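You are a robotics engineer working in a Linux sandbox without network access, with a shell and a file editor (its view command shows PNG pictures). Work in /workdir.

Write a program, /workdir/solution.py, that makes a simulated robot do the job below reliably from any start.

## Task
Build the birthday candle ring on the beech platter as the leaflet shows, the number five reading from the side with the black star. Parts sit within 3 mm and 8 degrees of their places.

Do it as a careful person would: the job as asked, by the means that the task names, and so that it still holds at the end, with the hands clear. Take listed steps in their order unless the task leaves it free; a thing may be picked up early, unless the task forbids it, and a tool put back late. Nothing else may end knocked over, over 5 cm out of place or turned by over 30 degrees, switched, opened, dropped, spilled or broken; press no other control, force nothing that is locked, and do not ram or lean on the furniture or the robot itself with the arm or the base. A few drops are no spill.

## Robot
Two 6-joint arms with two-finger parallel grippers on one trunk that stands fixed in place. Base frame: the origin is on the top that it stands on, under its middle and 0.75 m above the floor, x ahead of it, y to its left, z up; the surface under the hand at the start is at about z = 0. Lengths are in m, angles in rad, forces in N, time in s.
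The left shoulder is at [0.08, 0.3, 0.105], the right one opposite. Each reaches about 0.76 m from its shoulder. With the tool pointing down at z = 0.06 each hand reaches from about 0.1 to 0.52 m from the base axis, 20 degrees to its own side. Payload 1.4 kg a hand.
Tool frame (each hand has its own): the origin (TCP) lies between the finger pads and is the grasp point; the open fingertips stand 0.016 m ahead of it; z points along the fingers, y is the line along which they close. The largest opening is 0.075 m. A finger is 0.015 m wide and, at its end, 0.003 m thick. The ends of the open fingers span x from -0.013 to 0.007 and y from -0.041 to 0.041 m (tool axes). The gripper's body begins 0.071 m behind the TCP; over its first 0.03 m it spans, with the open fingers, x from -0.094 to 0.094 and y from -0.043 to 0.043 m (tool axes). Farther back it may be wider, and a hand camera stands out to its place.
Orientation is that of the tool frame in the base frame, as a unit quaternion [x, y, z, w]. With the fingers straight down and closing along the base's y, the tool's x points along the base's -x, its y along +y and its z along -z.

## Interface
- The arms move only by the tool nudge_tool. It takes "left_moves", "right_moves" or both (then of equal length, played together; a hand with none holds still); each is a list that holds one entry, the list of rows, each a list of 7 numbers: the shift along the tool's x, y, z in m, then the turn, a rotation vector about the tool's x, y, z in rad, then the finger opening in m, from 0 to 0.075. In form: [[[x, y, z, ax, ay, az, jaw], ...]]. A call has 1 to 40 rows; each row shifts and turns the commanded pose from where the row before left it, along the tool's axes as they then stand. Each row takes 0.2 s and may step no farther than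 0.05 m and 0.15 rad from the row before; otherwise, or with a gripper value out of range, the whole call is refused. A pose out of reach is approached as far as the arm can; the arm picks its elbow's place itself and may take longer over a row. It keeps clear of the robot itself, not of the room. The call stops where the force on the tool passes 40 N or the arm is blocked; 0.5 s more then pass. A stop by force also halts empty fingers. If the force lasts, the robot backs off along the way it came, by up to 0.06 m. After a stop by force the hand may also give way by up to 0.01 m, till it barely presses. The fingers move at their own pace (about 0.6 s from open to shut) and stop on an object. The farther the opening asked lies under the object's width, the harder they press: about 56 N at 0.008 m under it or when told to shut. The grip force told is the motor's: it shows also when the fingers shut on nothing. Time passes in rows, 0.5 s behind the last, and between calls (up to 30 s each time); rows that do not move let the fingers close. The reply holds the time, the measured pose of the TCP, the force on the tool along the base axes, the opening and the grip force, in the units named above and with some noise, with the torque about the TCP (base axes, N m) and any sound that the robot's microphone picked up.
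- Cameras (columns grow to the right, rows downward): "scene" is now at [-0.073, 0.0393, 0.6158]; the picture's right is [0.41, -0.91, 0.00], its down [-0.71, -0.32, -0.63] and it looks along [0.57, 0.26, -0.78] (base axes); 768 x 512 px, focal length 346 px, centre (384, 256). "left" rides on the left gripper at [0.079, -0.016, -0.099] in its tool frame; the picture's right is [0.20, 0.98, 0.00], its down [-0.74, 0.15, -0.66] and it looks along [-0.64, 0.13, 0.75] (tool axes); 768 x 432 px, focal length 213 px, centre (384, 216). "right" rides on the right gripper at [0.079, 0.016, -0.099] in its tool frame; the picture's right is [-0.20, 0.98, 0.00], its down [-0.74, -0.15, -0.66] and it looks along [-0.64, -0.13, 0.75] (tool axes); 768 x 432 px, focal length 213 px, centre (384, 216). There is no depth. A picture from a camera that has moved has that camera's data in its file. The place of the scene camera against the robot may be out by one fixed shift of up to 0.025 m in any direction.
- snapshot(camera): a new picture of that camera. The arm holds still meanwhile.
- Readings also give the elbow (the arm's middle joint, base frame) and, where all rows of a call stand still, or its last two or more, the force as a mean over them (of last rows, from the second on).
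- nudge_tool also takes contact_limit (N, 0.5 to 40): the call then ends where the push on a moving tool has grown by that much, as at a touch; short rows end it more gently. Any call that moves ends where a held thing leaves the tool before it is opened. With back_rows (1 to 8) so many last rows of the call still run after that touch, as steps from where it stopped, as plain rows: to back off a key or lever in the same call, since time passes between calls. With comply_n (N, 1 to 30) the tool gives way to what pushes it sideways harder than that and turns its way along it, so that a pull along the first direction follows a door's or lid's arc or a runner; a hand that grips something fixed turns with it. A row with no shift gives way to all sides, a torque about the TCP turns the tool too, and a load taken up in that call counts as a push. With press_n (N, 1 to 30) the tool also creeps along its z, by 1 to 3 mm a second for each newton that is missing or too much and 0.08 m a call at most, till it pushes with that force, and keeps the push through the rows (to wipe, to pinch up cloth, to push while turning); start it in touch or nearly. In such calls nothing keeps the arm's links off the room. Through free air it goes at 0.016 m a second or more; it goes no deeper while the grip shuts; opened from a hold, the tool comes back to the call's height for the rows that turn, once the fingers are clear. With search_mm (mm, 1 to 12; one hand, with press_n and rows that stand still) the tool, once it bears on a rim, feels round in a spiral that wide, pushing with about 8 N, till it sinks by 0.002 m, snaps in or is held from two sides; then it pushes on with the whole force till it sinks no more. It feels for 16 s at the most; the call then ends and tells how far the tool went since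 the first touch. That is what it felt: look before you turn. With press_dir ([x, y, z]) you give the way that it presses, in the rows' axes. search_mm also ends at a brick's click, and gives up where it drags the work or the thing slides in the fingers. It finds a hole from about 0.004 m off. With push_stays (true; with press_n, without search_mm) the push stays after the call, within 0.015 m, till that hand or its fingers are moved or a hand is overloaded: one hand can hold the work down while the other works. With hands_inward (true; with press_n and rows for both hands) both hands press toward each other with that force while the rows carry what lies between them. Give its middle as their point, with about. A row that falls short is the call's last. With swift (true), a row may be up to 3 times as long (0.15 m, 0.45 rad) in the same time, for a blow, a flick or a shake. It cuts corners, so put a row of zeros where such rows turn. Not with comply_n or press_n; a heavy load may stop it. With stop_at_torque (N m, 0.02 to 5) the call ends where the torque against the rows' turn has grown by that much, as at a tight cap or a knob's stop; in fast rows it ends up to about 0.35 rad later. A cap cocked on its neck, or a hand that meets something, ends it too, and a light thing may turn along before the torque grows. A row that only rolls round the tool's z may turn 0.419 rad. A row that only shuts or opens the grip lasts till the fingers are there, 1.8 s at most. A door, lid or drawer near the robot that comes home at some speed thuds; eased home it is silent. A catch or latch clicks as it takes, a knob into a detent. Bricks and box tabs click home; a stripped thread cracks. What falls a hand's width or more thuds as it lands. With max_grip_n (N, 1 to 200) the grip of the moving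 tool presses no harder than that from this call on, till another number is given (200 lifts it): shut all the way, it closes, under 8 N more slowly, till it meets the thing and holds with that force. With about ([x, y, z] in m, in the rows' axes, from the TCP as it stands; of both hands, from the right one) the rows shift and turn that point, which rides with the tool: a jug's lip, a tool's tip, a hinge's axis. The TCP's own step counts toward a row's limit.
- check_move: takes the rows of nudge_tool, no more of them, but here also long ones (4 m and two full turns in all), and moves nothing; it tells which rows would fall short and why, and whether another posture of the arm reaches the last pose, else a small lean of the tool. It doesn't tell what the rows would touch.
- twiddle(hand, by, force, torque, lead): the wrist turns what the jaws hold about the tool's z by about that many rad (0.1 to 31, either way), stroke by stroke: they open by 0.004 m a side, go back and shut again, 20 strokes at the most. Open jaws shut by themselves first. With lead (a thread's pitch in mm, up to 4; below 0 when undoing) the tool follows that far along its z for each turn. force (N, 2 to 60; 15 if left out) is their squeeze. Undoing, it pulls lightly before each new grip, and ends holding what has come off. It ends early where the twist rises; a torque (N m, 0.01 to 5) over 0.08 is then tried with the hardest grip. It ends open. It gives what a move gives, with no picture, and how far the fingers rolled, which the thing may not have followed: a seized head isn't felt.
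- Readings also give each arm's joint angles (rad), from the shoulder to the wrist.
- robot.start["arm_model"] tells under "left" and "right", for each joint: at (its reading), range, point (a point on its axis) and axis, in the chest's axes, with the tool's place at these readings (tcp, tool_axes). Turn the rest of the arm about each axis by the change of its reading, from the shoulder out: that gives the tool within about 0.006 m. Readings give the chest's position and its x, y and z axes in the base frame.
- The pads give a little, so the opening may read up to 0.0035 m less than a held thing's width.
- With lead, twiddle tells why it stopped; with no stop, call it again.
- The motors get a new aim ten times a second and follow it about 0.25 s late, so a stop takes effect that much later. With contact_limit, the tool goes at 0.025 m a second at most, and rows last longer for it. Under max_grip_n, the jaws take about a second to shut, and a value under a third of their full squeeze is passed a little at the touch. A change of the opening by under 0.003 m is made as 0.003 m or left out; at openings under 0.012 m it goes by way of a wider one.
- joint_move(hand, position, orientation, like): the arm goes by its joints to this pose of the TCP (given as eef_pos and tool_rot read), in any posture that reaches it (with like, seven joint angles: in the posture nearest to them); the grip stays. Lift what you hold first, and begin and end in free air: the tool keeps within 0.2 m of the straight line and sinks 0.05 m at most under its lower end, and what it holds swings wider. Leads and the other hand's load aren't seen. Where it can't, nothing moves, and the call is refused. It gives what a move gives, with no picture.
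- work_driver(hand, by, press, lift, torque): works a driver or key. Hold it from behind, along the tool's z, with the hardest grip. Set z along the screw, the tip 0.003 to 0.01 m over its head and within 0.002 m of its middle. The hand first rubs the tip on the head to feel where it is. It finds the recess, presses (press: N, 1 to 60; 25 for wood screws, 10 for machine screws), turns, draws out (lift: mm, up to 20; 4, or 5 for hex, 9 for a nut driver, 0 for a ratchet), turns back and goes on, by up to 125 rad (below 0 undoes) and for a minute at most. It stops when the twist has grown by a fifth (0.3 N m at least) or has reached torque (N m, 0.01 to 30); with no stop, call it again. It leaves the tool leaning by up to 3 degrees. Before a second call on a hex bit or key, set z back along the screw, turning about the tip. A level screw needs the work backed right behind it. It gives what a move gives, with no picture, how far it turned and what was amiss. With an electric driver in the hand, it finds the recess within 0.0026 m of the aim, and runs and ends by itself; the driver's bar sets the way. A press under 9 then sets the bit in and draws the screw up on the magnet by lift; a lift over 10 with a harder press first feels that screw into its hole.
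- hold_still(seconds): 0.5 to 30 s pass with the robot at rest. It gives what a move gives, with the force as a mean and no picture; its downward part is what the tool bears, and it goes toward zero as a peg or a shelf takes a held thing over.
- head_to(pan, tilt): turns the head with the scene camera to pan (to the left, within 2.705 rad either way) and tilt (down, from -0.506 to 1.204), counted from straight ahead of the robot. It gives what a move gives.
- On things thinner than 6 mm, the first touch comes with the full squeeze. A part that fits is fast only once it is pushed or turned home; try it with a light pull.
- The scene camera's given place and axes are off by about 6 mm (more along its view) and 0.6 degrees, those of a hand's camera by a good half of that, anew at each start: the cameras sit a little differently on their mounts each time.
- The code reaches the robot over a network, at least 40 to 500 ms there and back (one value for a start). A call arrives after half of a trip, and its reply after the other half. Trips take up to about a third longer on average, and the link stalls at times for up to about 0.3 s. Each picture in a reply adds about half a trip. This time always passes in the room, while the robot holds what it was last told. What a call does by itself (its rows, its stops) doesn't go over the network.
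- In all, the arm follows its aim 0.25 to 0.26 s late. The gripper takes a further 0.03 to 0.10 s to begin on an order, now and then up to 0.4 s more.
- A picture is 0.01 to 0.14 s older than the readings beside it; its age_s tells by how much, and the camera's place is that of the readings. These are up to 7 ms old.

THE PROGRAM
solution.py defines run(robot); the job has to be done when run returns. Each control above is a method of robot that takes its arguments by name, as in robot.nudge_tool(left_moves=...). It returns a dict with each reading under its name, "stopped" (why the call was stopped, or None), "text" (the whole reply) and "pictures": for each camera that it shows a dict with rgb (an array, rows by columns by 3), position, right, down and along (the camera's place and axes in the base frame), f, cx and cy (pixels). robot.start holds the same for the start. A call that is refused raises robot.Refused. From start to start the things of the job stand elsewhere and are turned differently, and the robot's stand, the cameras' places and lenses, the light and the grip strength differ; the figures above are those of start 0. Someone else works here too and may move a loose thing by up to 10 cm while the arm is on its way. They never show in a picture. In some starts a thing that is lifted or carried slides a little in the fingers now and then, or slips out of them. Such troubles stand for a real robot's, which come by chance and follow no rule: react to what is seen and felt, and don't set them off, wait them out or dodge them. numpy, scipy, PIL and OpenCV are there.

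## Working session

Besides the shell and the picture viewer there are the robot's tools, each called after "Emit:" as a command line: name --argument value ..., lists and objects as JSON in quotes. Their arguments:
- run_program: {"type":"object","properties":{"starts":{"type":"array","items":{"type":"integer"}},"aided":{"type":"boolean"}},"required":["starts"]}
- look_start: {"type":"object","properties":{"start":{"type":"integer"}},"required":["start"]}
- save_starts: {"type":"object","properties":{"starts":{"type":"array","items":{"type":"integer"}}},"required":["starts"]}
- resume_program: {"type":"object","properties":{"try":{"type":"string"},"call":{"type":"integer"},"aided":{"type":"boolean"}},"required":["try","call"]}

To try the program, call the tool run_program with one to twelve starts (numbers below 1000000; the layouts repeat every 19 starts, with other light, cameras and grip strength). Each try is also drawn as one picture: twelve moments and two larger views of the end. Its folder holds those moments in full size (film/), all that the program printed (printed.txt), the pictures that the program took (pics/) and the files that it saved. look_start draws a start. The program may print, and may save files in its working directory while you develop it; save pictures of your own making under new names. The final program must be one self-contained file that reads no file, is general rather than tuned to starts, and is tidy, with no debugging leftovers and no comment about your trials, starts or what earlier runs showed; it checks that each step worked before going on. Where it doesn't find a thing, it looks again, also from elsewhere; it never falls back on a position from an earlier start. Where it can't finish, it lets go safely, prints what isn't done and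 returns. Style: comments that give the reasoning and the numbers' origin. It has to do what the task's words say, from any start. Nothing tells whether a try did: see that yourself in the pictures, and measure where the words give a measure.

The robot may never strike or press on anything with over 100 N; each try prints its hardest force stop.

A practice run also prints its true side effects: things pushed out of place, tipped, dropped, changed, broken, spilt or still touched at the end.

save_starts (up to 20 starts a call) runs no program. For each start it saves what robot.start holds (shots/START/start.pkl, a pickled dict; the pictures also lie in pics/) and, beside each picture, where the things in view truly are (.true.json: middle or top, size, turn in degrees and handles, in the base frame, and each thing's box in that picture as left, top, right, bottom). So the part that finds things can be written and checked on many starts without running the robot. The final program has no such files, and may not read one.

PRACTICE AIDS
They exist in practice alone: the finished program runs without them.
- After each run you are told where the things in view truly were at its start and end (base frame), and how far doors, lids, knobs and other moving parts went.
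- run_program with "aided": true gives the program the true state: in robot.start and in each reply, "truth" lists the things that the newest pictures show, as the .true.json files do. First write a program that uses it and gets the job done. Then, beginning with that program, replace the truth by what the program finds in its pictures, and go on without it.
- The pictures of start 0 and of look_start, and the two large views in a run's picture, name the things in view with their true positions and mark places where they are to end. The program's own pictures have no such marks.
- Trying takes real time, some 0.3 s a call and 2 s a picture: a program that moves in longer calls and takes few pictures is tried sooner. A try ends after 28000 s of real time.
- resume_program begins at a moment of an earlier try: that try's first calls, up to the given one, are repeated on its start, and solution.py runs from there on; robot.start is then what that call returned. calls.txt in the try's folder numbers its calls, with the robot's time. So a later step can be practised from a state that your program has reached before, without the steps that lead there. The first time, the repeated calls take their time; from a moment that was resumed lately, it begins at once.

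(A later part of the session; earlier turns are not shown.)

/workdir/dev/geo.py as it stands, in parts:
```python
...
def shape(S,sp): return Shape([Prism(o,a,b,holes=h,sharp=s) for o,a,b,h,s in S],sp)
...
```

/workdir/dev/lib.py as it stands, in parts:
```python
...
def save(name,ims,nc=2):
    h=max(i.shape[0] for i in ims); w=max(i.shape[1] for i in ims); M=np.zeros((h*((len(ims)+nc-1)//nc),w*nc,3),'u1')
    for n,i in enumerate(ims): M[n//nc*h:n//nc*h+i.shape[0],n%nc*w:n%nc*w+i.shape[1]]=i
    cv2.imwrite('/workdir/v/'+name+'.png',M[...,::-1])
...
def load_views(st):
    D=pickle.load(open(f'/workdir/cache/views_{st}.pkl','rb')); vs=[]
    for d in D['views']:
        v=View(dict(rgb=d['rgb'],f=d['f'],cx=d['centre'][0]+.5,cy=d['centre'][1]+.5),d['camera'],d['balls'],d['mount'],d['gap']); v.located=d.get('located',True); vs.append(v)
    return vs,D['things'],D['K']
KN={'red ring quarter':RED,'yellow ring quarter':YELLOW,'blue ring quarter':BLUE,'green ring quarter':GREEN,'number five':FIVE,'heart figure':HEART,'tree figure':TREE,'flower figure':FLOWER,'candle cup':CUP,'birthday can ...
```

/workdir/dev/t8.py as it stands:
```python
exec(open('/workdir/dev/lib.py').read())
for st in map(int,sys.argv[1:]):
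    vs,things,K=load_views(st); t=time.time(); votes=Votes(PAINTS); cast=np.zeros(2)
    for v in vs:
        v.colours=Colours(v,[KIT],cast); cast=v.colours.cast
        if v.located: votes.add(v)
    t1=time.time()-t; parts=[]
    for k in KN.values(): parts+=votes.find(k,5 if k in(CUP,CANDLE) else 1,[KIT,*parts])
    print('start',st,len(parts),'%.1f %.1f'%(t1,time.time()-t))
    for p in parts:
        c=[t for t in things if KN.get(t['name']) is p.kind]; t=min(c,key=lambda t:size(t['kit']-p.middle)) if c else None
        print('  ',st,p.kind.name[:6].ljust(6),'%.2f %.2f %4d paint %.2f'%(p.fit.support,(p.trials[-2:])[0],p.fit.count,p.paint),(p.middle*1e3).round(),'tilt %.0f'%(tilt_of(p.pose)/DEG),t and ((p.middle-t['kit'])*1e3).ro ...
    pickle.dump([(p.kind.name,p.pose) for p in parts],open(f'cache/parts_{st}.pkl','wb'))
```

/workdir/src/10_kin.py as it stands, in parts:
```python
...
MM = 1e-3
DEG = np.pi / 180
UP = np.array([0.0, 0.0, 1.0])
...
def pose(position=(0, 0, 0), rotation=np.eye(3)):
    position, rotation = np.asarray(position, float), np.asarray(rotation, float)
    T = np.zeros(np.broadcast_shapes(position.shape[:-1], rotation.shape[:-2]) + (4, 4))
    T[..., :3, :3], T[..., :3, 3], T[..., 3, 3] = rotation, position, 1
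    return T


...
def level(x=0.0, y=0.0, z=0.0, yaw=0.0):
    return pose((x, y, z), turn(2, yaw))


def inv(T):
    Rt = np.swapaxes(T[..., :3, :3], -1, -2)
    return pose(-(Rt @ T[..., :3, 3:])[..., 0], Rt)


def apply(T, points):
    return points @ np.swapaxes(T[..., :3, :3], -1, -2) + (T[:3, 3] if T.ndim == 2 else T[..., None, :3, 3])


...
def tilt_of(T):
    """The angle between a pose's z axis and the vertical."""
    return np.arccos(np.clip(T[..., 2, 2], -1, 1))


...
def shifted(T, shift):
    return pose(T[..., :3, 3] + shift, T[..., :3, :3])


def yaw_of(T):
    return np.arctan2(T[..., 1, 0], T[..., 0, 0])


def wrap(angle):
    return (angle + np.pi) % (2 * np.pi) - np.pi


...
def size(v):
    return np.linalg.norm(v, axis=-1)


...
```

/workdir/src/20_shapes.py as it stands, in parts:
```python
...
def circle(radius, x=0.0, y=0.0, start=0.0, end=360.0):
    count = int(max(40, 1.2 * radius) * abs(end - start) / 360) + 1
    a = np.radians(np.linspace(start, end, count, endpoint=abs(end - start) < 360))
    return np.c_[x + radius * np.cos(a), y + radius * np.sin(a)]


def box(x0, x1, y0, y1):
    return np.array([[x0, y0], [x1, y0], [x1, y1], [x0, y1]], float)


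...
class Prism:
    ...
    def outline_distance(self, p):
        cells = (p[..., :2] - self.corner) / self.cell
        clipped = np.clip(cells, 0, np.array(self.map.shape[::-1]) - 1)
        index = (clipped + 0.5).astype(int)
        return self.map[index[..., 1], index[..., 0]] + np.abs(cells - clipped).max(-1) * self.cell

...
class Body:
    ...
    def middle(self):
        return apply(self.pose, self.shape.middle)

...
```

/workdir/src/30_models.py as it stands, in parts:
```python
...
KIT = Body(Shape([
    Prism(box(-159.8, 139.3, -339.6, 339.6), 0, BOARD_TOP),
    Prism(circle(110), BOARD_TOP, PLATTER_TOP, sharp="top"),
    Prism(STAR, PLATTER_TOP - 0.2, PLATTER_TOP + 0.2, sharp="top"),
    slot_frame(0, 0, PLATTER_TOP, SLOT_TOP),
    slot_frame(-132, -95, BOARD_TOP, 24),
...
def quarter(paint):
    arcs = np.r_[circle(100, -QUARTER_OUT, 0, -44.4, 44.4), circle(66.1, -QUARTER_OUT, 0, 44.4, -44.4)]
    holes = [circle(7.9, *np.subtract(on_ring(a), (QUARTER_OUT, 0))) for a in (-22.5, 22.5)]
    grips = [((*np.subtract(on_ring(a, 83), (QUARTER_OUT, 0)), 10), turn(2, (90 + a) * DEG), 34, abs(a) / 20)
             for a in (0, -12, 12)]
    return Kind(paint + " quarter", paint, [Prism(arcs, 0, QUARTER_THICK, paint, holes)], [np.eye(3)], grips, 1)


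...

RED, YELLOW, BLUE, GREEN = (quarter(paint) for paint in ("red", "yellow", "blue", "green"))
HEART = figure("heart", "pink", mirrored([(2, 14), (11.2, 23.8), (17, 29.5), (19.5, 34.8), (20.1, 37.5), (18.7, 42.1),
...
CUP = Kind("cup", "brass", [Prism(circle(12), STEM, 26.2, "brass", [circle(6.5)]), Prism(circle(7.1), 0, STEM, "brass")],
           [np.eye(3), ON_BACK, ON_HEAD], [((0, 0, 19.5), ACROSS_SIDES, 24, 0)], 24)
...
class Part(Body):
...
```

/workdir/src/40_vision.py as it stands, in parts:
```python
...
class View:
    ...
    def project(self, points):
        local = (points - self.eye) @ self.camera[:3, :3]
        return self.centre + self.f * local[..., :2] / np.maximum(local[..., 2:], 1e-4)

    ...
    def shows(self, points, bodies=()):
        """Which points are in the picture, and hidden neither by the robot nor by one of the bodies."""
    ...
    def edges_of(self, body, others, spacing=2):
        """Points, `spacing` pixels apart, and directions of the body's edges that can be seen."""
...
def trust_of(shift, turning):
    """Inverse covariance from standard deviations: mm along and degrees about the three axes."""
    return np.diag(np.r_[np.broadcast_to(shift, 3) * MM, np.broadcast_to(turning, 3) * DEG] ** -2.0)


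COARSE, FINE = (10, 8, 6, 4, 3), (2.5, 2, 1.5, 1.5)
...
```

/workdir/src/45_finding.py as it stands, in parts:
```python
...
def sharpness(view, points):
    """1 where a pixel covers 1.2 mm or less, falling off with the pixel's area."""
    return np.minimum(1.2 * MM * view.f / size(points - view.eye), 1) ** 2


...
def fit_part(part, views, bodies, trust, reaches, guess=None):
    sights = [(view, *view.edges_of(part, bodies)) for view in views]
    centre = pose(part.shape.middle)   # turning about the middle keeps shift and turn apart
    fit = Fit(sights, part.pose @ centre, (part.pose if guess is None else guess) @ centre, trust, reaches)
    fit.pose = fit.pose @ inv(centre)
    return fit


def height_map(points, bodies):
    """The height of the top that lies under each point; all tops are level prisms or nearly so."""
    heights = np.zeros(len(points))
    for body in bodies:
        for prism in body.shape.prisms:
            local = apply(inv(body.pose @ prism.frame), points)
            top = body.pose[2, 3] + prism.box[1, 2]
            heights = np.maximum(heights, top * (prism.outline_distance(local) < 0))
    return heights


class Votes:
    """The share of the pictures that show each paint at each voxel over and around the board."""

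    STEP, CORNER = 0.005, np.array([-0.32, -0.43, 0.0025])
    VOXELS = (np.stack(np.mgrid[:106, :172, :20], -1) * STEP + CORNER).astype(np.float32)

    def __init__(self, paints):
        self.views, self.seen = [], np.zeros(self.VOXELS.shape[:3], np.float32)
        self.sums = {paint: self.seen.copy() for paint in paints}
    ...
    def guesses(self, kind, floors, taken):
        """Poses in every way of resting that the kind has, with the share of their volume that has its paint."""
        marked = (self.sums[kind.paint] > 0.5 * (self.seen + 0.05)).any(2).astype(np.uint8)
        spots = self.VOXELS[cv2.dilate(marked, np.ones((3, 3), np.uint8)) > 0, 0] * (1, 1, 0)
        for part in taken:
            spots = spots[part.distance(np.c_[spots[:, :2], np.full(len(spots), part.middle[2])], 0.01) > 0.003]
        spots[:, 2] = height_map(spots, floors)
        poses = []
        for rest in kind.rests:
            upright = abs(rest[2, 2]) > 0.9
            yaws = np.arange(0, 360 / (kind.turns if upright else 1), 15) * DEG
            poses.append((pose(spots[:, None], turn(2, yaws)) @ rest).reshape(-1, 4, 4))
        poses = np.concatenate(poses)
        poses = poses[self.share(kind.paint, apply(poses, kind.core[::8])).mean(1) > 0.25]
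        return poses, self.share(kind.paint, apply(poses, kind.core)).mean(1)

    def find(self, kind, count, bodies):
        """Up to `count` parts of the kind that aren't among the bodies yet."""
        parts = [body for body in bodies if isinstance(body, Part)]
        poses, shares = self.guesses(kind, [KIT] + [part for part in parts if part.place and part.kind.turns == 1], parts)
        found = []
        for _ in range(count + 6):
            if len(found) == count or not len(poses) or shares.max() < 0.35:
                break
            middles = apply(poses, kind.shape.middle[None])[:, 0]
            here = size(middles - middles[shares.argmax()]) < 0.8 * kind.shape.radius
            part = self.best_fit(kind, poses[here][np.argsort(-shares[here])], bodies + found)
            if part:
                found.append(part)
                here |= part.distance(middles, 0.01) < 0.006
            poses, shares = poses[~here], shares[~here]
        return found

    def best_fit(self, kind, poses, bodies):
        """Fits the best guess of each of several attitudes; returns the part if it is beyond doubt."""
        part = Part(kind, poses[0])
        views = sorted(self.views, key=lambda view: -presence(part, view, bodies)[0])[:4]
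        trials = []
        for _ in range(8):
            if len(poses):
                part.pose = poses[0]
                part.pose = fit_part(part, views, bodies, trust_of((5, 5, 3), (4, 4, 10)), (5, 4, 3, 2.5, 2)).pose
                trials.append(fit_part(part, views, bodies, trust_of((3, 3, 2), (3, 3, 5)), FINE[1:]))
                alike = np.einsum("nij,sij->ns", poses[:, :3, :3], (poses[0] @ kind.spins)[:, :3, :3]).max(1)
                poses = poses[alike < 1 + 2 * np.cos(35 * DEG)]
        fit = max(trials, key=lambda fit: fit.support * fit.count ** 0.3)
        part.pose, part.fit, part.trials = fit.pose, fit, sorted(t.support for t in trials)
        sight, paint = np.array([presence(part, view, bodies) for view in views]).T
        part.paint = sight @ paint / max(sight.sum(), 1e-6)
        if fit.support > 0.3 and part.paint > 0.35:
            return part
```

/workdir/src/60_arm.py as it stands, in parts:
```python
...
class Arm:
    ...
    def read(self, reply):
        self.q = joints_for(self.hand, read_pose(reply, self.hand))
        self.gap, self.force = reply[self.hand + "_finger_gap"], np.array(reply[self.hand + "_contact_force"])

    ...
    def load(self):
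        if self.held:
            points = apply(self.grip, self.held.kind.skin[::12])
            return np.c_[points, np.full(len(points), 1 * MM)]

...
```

```bash
cd /workdir; python3 - <<'E'
s=open('/workdir/src/45_finding.py').read()
a=s.index('def height_map'); b=s.index('class Votes')
s=s[:a]+'''def height_map(points, bodies, margin):
    """The height of the top that lies under each point, at least `margin` inside that top's outline."""
    heights = np.zeros(len(points))
    for body in bodies:
        for prism in body.shape.prisms:
            inside = prism.outline_distance(apply(inv(body.pose), points)) < -margin
            heights = np.maximum(heights, inside * (body.pose[2, 3] + prism.box[1, 2]))
    return heights


def floors_among(bodies):
    return [KIT] + [body for body in bodies if isinstance(body, Part) and body.kind in QUARTERS and body.place]


def at_rest(part, bodies):
    """The pose nearest to the part's in which it rests flat on whatever is under it."""
    rest = max(part.kind.rests, key=lambda rest: ((part.pose @ part.kind.spins)[:, 2, :3] @ rest[2, :3]).max())
    T = max(part.pose @ part.kind.spins, key=lambda T: T[2, :3] @ rest[2, :3])
    R = T[:3, :3] @ rest[:3, :3].T
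    T = level(*part.middle[:2], 0, np.arctan2(R[1, 0] - R[0, 1], R[0, 0] + R[1, 1])) @ rest
    skin = apply(T, part.kind.skin)
    return shifted(T, (height_map(skin, floors_among(bodies), 1.5 * MM) - skin[:, 2]).max() * UP)


def refit(part, views, bodies, reaches):
    """Fits a loose part near its present pose. It is taken to rest flat unless it fits clearly better askew."""
    fit = fit_part(part, views, bodies, trust_of((5, 5, 2), (3, 3, 10)), reaches)
    part.pose = fit.pose
    askew = fit_part(part, views, bodies, trust_of((3, 3, 2), (4, 4, 5)), FINE)
    part.pose = askew.pose
    part.pose = at_rest(part, bodies)
    fit = fit_part(part, views, bodies, trust_of((2, 2, 0.1), (0.2, 0.2, 4)), FINE)
    fit = askew if askew.support > fit.support + 0.07 else fit
    part.pose = fit.pose
    return fit


'''+s[b:]
s=s.replace("""        spots[:, 2] = height_map(spots, floors)
""","""        spots = np.unique([spots + height_map(spots, floors, m)[:, None] * UP for m in (-0.004, 0.004)][0:2].__class__ and
                          np.vstack([spots + height_map(spots, floors, m)[:, None] * UP for m in (-0.004, 0.004)]), axis=0)
""".replace("""[spots + height_map(spots, floors, m)[:, None] * UP for m in (-0.004, 0.004)][0:2].__class__ and
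                          """,""))
s=s.replace("self.guesses(kind, [KIT] + [part for part in parts if part.place and part.kind.turns == 1], parts)","self.guesses(kind, floors_among(bodies), parts)")
a=s.index("        trials = []"); b=s.index("        part.pose, part.fit")
s=s[:a]+'''        trials = []
        for k in range(10):
            if len(poses):
                part.pose = poses[0]
                trials.append(refit(part, views, bodies, (6, 5, 4, 3, 2.5)))
                alike = np.einsum("nij,sij->ns", poses[:, :3, :3], (poses[0] @ kind.spins)[:, :3, :3]).max(1)
                poses = poses[alike < 1 + 2 * np.cos((10 if k < 2 else 35) * DEG)]
                if trials[-1].support > 0.75 and kind is not CUP:
                    break
        fit = max(trials, key=lambda fit: fit.support * fit.count ** 0.3)
'''+s[b:]
open('/workdir/src/45_finding.py','w').write(s)
s=open('/workdir/src/30_models.py').read()
s=s.replace("RED, YELLOW, BLUE, GREEN = (quarter(paint) for paint in (\"red\", \"yellow\", \"blue\", \"green\"))","RED, YELLOW, BLUE, GREEN = QUARTERS = [quarter(paint) for paint in (\"red\", \"yellow\", \"blue\", \"green\")]")
open('/workdir/src/30_models.py','w').write(s)
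s=open('/workdir/dev/t8.py').read()
s=s.replace("        print('  ',st,","        if p.fit.support<.55 or p.paint<.5 or t and (size(p.middle-t['kit'])>.003 or abs(tilt_of(p.pose)/DEG-t['tilt'])>4 or p.kind.turns<3 and abs(wrap((yaw_of(p.pose)-t['yaw']*DEG+yaw_of(K)-np.pi/2)*p.kind.turns))>.06*p.kind.turns): print('  ',")
open('/workdir/dev/t8.py','w').write(s)
E
grep -n "np.unique" src/45_finding.py; export OMP_NUM_THREADS=1 OPENBLAS_NUM_THREADS=1; python3 dev/t8.py $(seq 19 28) > /tmp/a.txt & python3 dev/t8.py $(seq 29 37) > /tmp/b.txt; wait; cat /tmp/a.txt /tmp/b.txt
```

```text
128:        spots = np.unique(np.vstack([spots + height_map(spots, floors, m)[:, None] * UP for m in (-0.004, 0.004)]), axis=0)
start 19 18 2.9 13.4
   yellow 0.71 0.71  883 paint 0.96 [ 93. 236.  20.] tilt 0 [ 3.   0.4 -0.1] 0 0
   green  0.78 0.78  962 paint 0.95 [ 13. 236.  20.] tilt 0 [ 3.1  0.8 -0.1] 0 0
   five   0.30 0.29  403 paint 0.39 [ 223. -199.    8.] tilt 85 [ 45.9 -16.9 -17.3] 57 170
   heart  0.48 0.47  540 paint 0.76 [-132. -170.   35.] tilt 0 [-0.8  0.7  0.5] 0 0
   cup    0.63 0.33  277 paint 0.83 [-193.  328.   13.] tilt 0 [2.8 1.2 0.2] 0 False
   candle 0.42 0.26  159 paint 0.78 [ -66. -272.   47.] tilt 0 [-1.2 -0.5 -0. ] 0 False
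   candle 0.50 0.50  152 paint 0.73 [ -66. -228.   47.] tilt 0 [-1.4  0.   0. ] 0 False
   candle 0.53 0.53  168 paint 0.73 [ -66. -140.   47.] tilt 0 [-0.7 -0.2 -0. ] 0 False
start 20 18 2.6 12.2
start 21 17 2.9 19.4
   flower 0.65 0.64  540 paint 0.49 [-106. -299.   36.] tilt 0 [-2.9  1.5 -0. ] 0 0
start 22 18 2.9 11.9
   cup    0.80 0.80  171 paint 0.84 [-162.  374.   11.] tilt 87 [ 0.2  2.7 -1.4] 90 False
start 23 18 2.7 12.2
   candle 0.39 0.36  192 paint 0.42 [ -8. 225.  14.] tilt 80 [ 58.5 365.1 -33.2] 0 False
start 24 18 2.7 13.7
   cup    0.68 0.65  140 paint 0.92 [-193.  185.    9.] tilt 90 [ 0.6  1.9 -2.8] 90 False
   candle 0.55 0.22  179 paint 0.67 [ -66. -184.   47.] tilt 0 [-0.2  0.1  0. ] 0 False
   candle 0.49 0.49  250 paint 0.68 [ -66. -272.   47.] tilt 0 [-0.2  0.1  0. ] 0 False
start 25 18 2.4 15.2
   heart  0.47 0.46  551 paint 0.62 [-131. -174.   33.] tilt 3 [ 0.3 -4.8 -0.8] 0 -1
   candle 0.52 0.52  316 paint 0.74 [ -67. -139.   63.] tilt 0 [-1.3 -0.1 15.8] 0 False
   candle 0.47 0.47  197 paint 0.62 [ -67. -182.   47.] tilt 0 [-2.7  1.3  0. ] 0 False
start 26 18 2.5 21.1
   heart  0.47 0.46  646 paint 0.82 [-132. -171.   34.] tilt 0 [ 0.1 -0.7  0.5] 0 0
   cup    0.37 0.35  188 paint 0.49 [155. -44.  21.] tilt 92 [-17.3   5.    9. ] 90 False
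   candle 0.46 0.46  198 paint 0.80 [ -66. -140.   47.] tilt 0 [-0.3 -0.1 -0. ] 0 False
   candle 0.38 0.28  193 paint 0.74 [ -66. -184.   47.] tilt 0 [-0.2 -0.1  0. ] 0 False
   candle 0.48 0.27  149 paint 0.63 [ -66. -273.   47.] tilt 0 [ 0.1 -0.5 -0. ] 0 False
   candle 0.52 0.32   58 paint 0.54 [ -56. -281.   47.] tilt 1 [ 9.7 -9.   0. ] 0 False
start 27 17 4.4 23.8
start 28 18 3.9 17.1
start 29 17 3.2 15.3
   candle 0.31 0.22  131 paint 0.48 [ -46. -174.   47.] tilt 0 [20.2  9.7 -0. ] 0 False
start 30 18 2.6 19.5
   candle 0.71 0.71  197 paint 0.47 [ -66. -184.   47.] tilt 0 [ 1.  -0.1  0. ] 0 False
   candle 0.76 0.76  131 paint 0.41 [ -67. -228.   47.] tilt 0 [-0.  -0.2  0. ] 0 False
   candle 0.84 0.84  174 paint 0.42 [ -66. -140.   47.] tilt 0 [ 0.3 -0.1 -0. ] 0 False
start 31 17 3.1 22.5
   five   0.53 0.53  518 paint 0.77 [  65. -139.   50.] tilt 0 [ 1.3 -0.3 -0.1] 0 -1
   heart  0.50 0.50  708 paint 0.85 [-132. -170.   35.] tilt 0 [ 0.9 -0.7  0.6] 0 0
   flower 0.53 0.53  442 paint 0.66 [-109. -310.   36.] tilt 0 [ 1.6 -1.   0.1] 0 1
start 32 18 3.2 13.7
   cup    0.58 0.33  168 paint 0.67 [-128.  372.   12.] tilt 90 [ 1.3  3.  -1. ] 0 False
start 33 18 2.7 12.3
   cup    0.76 0.45  211 paint 0.77 [-231.  180.   16.] tilt 1 [-0.8  1.4  2.9] 0 False
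   cup    0.80 0.46  174 paint 0.77 [-221.  233.   17.] tilt 1 [-1.3 -1.7  4.3] 0 False
start 34 18 2.8 16.8
   cup    0.86 0.53  268 paint 0.87 [-216.  263.   13.] tilt 0 [2.  2.8 0.1] 0 False
   cup    0.82 0.66  431 paint 0.88 [-150.  237.   24.] tilt 0 [2.2 2.4 0.1] 0 False
   cup    0.74 0.56  207 paint 0.74 [-201.  318.   13.] tilt 0 [2.4 2.8 0.1] 0 False
   candle 0.47 0.47  224 paint 0.62 [ -66. -272.   47.] tilt 0 [-2.  1. -0.] 0 False
start 35 18 3.4 20.9
start 36 18 4.0 18.6
   blue q 0.89 0.58  594 paint 0.86 [ 150. -290.   19.] tilt 8 [ 2.6  1.5 -0.4] 8 1
   heart  0.54 0.54  745 paint 0.91 [-132. -169.   35.] tilt 0 [0.8 0.6 0.7] 0 0
   flower 0.58 0.58  405 paint 0.42 [  -2. -296.   36.] tilt 0 [1.9 0.2 0.1] 0 1
start 37 18 3.9 21.6
```

```bash
cd /workdir; cat > dev/t9.py <<'E'
exec(open('/workdir/dev/lib.py').read())
for st in range(19,38):
    vs,things,K=load_views(st); P=pickle.load(open(f'cache/parts_{st}.pkl','rb')); byname={k.name:k for k in KN.values()}; P=[Part(byname[n],T) for n,T in P]
    print(st,'tilted:',[(t['name'][:10],t['tilt'],(t['kit']*1e3).round().astype(int).tolist()) for t in things if t['name'] in KN and 2<t['tilt']<88],'missed:',[(t['name'],t['tilt'],(t['kit']*1e3).round().astype(int).tolist()) for t in things if t['name'] in KN and not any(p.kind is KN[t['name']] and size(p.middle-t['kit'])<.008 for p in P)],[k.name for k in KN.values() if not any(p.kind is k for p in P)])
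E
python3 dev/t9.py
cat >> dev/lib.py <<'E'
def crops(vs,point,bodies=(),n=4,r=.06,px=380):
    out=[]
    for v in sorted([v for v in vs if v.shows(point[None])[0]],key=lambda v:-sharpness(v,point))[:n]:
        w=int(r*v.f/size(point-v.eye)); c=v.project(point); k=px/2/w
        M=np.array([[k,0,px/2-k*c[0]],[0,k,px/2-k*c[1]]]); 
        if v.mount is not None: M=np.array([[-k,0,px/2+k*c[0]],[0,-k,px/2+k*c[1]]])
        im=cv2.warpAffine(v.rgb,M,(px,px),flags=cv2.INTER_CUBIC)
        for b in bodies:
            for x,y in v.project(v.edges_of(b,bodies,1.5)[0])@M[:,:2].T+M[:,2]: cv2.circle(im,(int(x*16),int(y*16)),10,(0,255,255),-1,cv2.LINE_AA,4)
        out.append(im)
    return out+[np.zeros((px,px,3),'u1')]*(n-len(out))
E
cat > dev/t2.py <<'E'
exec(open('/workdir/dev/lib.py').read())
ims=[]
for st,p in [(19,(177,-182,25)),(27,(155,-121,23)),(29,(166,-256,23))]:
    vs,things,K=load_views(st); ims+=crops(vs,np.array(p)*MM)
save('a',ims,4)
E
python3 dev/t2.py
```

```text
19 tilted: [('number fiv', 57, [177, -182, 25])] missed: [('number five', 57, [177, -182, 25])] []
20 tilted: [] missed: [] []
21 tilted: [] missed: [('birthday candle', 0, [-64, -317, 47])] []
22 tilted: [] missed: [] []
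23 tilted: [] missed: [('birthday candle', 0, [-65, -316, 47])] []
24 tilted: [] missed: [] []
25 tilted: [] missed: [('birthday candle', 0, [-65, -139, 47])] []
26 tilted: [] missed: [('birthday candle', 0, [-66, -228, 47]), ('candle cup', 0, [-179, 331, 13])] []
27 tilted: [] missed: [('birthday candle', 0, [-66, -184, 47])] []
28 tilted: [] missed: [] []
29 tilted: [] missed: [('birthday candle', 0, [-66, -140, 47]), ('birthday candle', 0, [-66, -184, 47])] []
30 tilted: [('blue ring ', 7, [156, -289, 18])] missed: [] []
31 tilted: [] missed: [('birthday candle', 0, [-67, -184, 47])] []
32 tilted: [] missed: [('candle cup', 0, [-200, 170, 13])] []
33 tilted: [('blue ring ', 6, [172, -261, 17])] missed: [] []
34 tilted: [] missed: [] []
35 tilted: [] missed: [] []
36 tilted: [('blue ring ', 8, [147, -291, 19]), ('candle cup', 4, [-169, 293, 13])] missed: [] []
37 tilted: [('candle cup', 4, [-164, 348, 13])] missed: [] []
```

View /workdir/v/a.png

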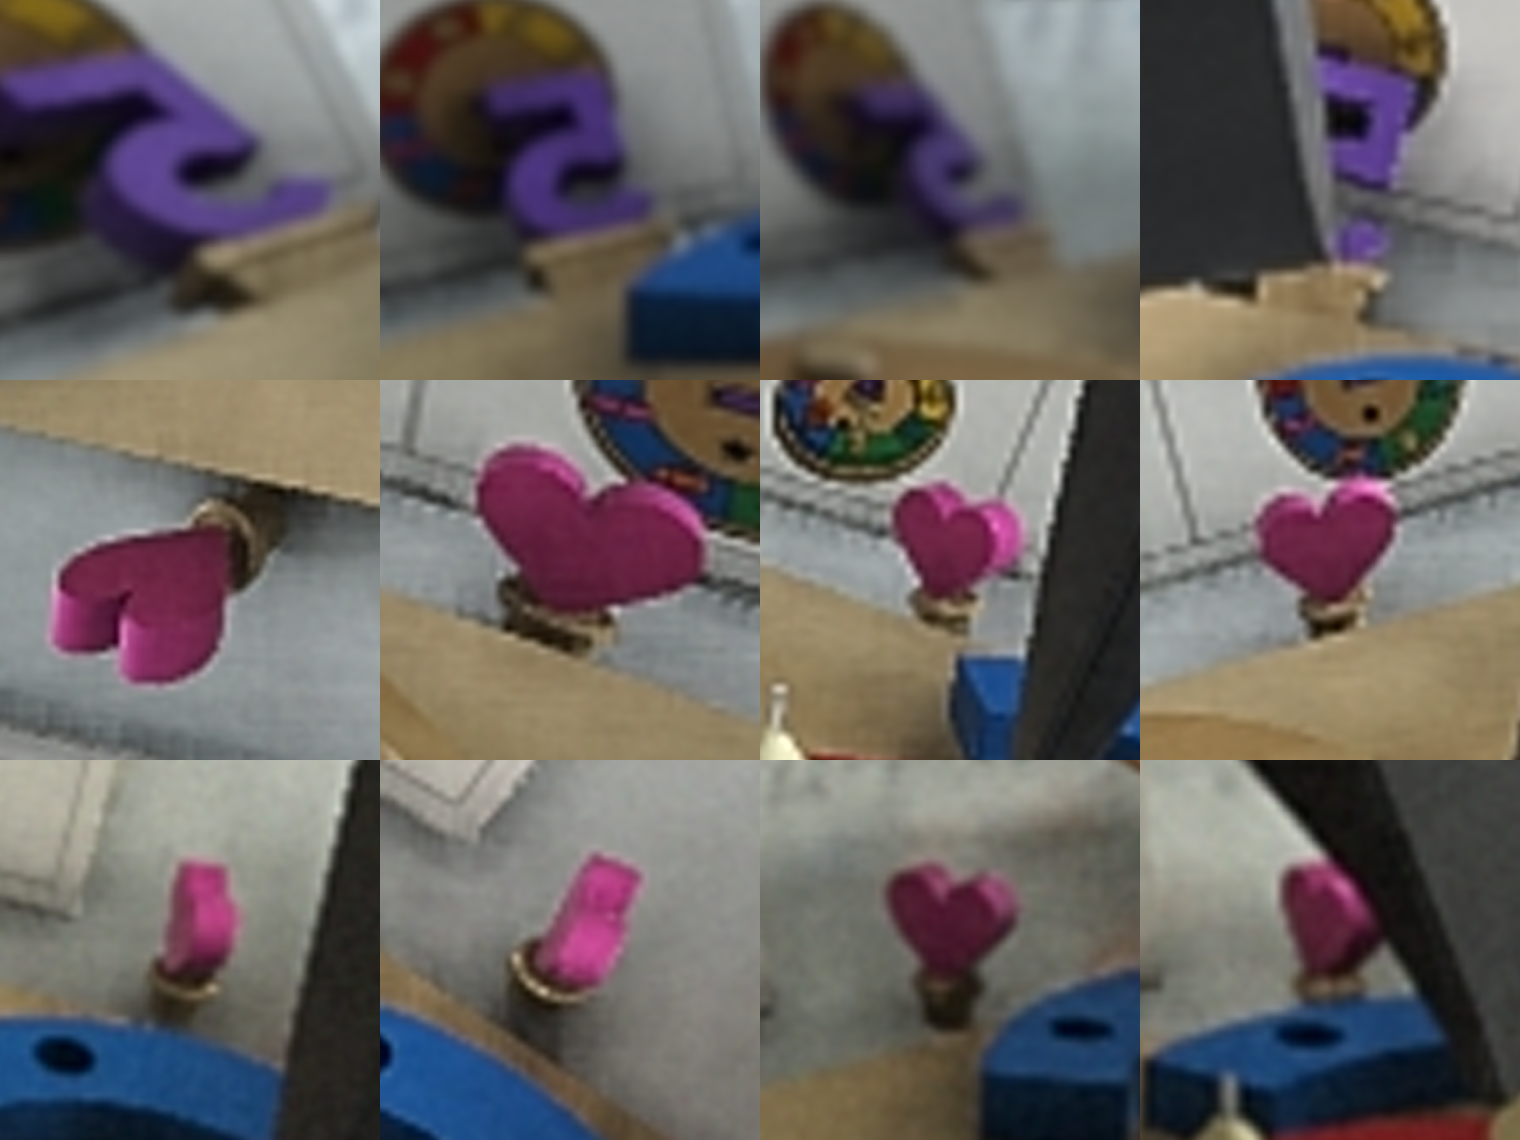

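```bash
cd /workdir; cat > dev/t2.py <<'E'
exec(open('/workdir/dev/lib.py').read())
def crisp(v):
    g=v.rgb.astype('f4').mean(2); o=[]
    for s in (.6,2):
        b=cv2.GaussianBlur(g,(0,0),s); o.append(np.hypot(*np.gradient(b)))
    k=o[1]>np.percentile(o[1],98); n=np.median(o[0][(o[1]<1)&(g>80)&(g<200)])
    return np.percentile(cv2.dilate(o[0],np.ones((3,3)))[k]/o[1][k],50),n
for st in range(19,38):
    vs,things,K=load_views(st); print(st,np.array([crisp(v) for v in vs[:5]]).T.round(2).tolist().__repr__().replace('000000','')[:0],np.array([crisp(v) for v in vs[:5]]).T.ravel())
ims=[]
for st,p in [(26,(-66,-228,47)),(29,(-66,-184,47)),(26,(-179,331,13))]:
    vs,things,K=load_views(st); ims+=crops(vs,np.array(p)*MM,r=.08)
save('a',ims,4)
E
python3 dev/t2.py
```

```text
19  [2.74 1.99 2.   2.02 2.04 0.65 0.58 0.63 0.61 0.58]
20  [2.78 2.89 2.94 2.72 2.88 0.71 1.32 1.27 1.33 1.3 ]
21  [2.8  2.81 2.7  2.67 2.82 1.14 1.07 1.08 1.09 1.03]
22  [2.91 2.79 2.69 2.78 2.68 1.03 0.97 0.91 0.93 0.88]
23  [2.57 2.99 2.9  2.84 3.   0.78 1.16 1.15 1.19 1.13]
24  [3.11 2.69 2.65 2.55 2.64 1.18 0.85 0.84 0.91 0.87]
25  [2.54 2.12 2.17 2.2  2.17 0.67 0.68 0.63 0.81 0.61]
26  [2.64 2.04 2.   1.99 2.02 0.88 0.83 0.81 0.8  0.89]
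27  [3.06 3.03 3.12 2.98 2.86 1.04 0.91 0.92 0.94 0.95]
28  [3.22 2.63 2.54 2.5  2.59 0.98 0.88 0.86 0.9  0.85]
29  [2.93 2.53 2.51 2.57 2.55 1.03 1.18 1.14 1.16 1.17]
30  [2.95 2.68 2.63 2.58 2.67 0.62 0.67 0.74 0.78 0.7 ]
31  [2.63 2.06 2.07 2.11 2.12 0.67 1.01 1.   1.06 0.98]
32  [2.54 2.71 2.64 2.7  2.69 0.75 0.87 0.82 0.84 0.85]
33  [3.04 3.2  3.28 2.97 3.19 0.88 0.7  0.61 0.73 0.6 ]
34  [2.77 2.84 2.79 2.7  2.8  1.23 1.02 1.02 1.09 1.02]
35  [2.59 2.7  2.61 2.72 2.71 1.09 0.95 0.87 0.88 0.87]
36  [3.05 2.66 2.62 2.6  2.66 0.98 0.76 0.68 0.81 0.74]
37  [3.1  2.44 2.46 2.5  2.49 1.21 0.82 0.76 0.77 0.79]
```

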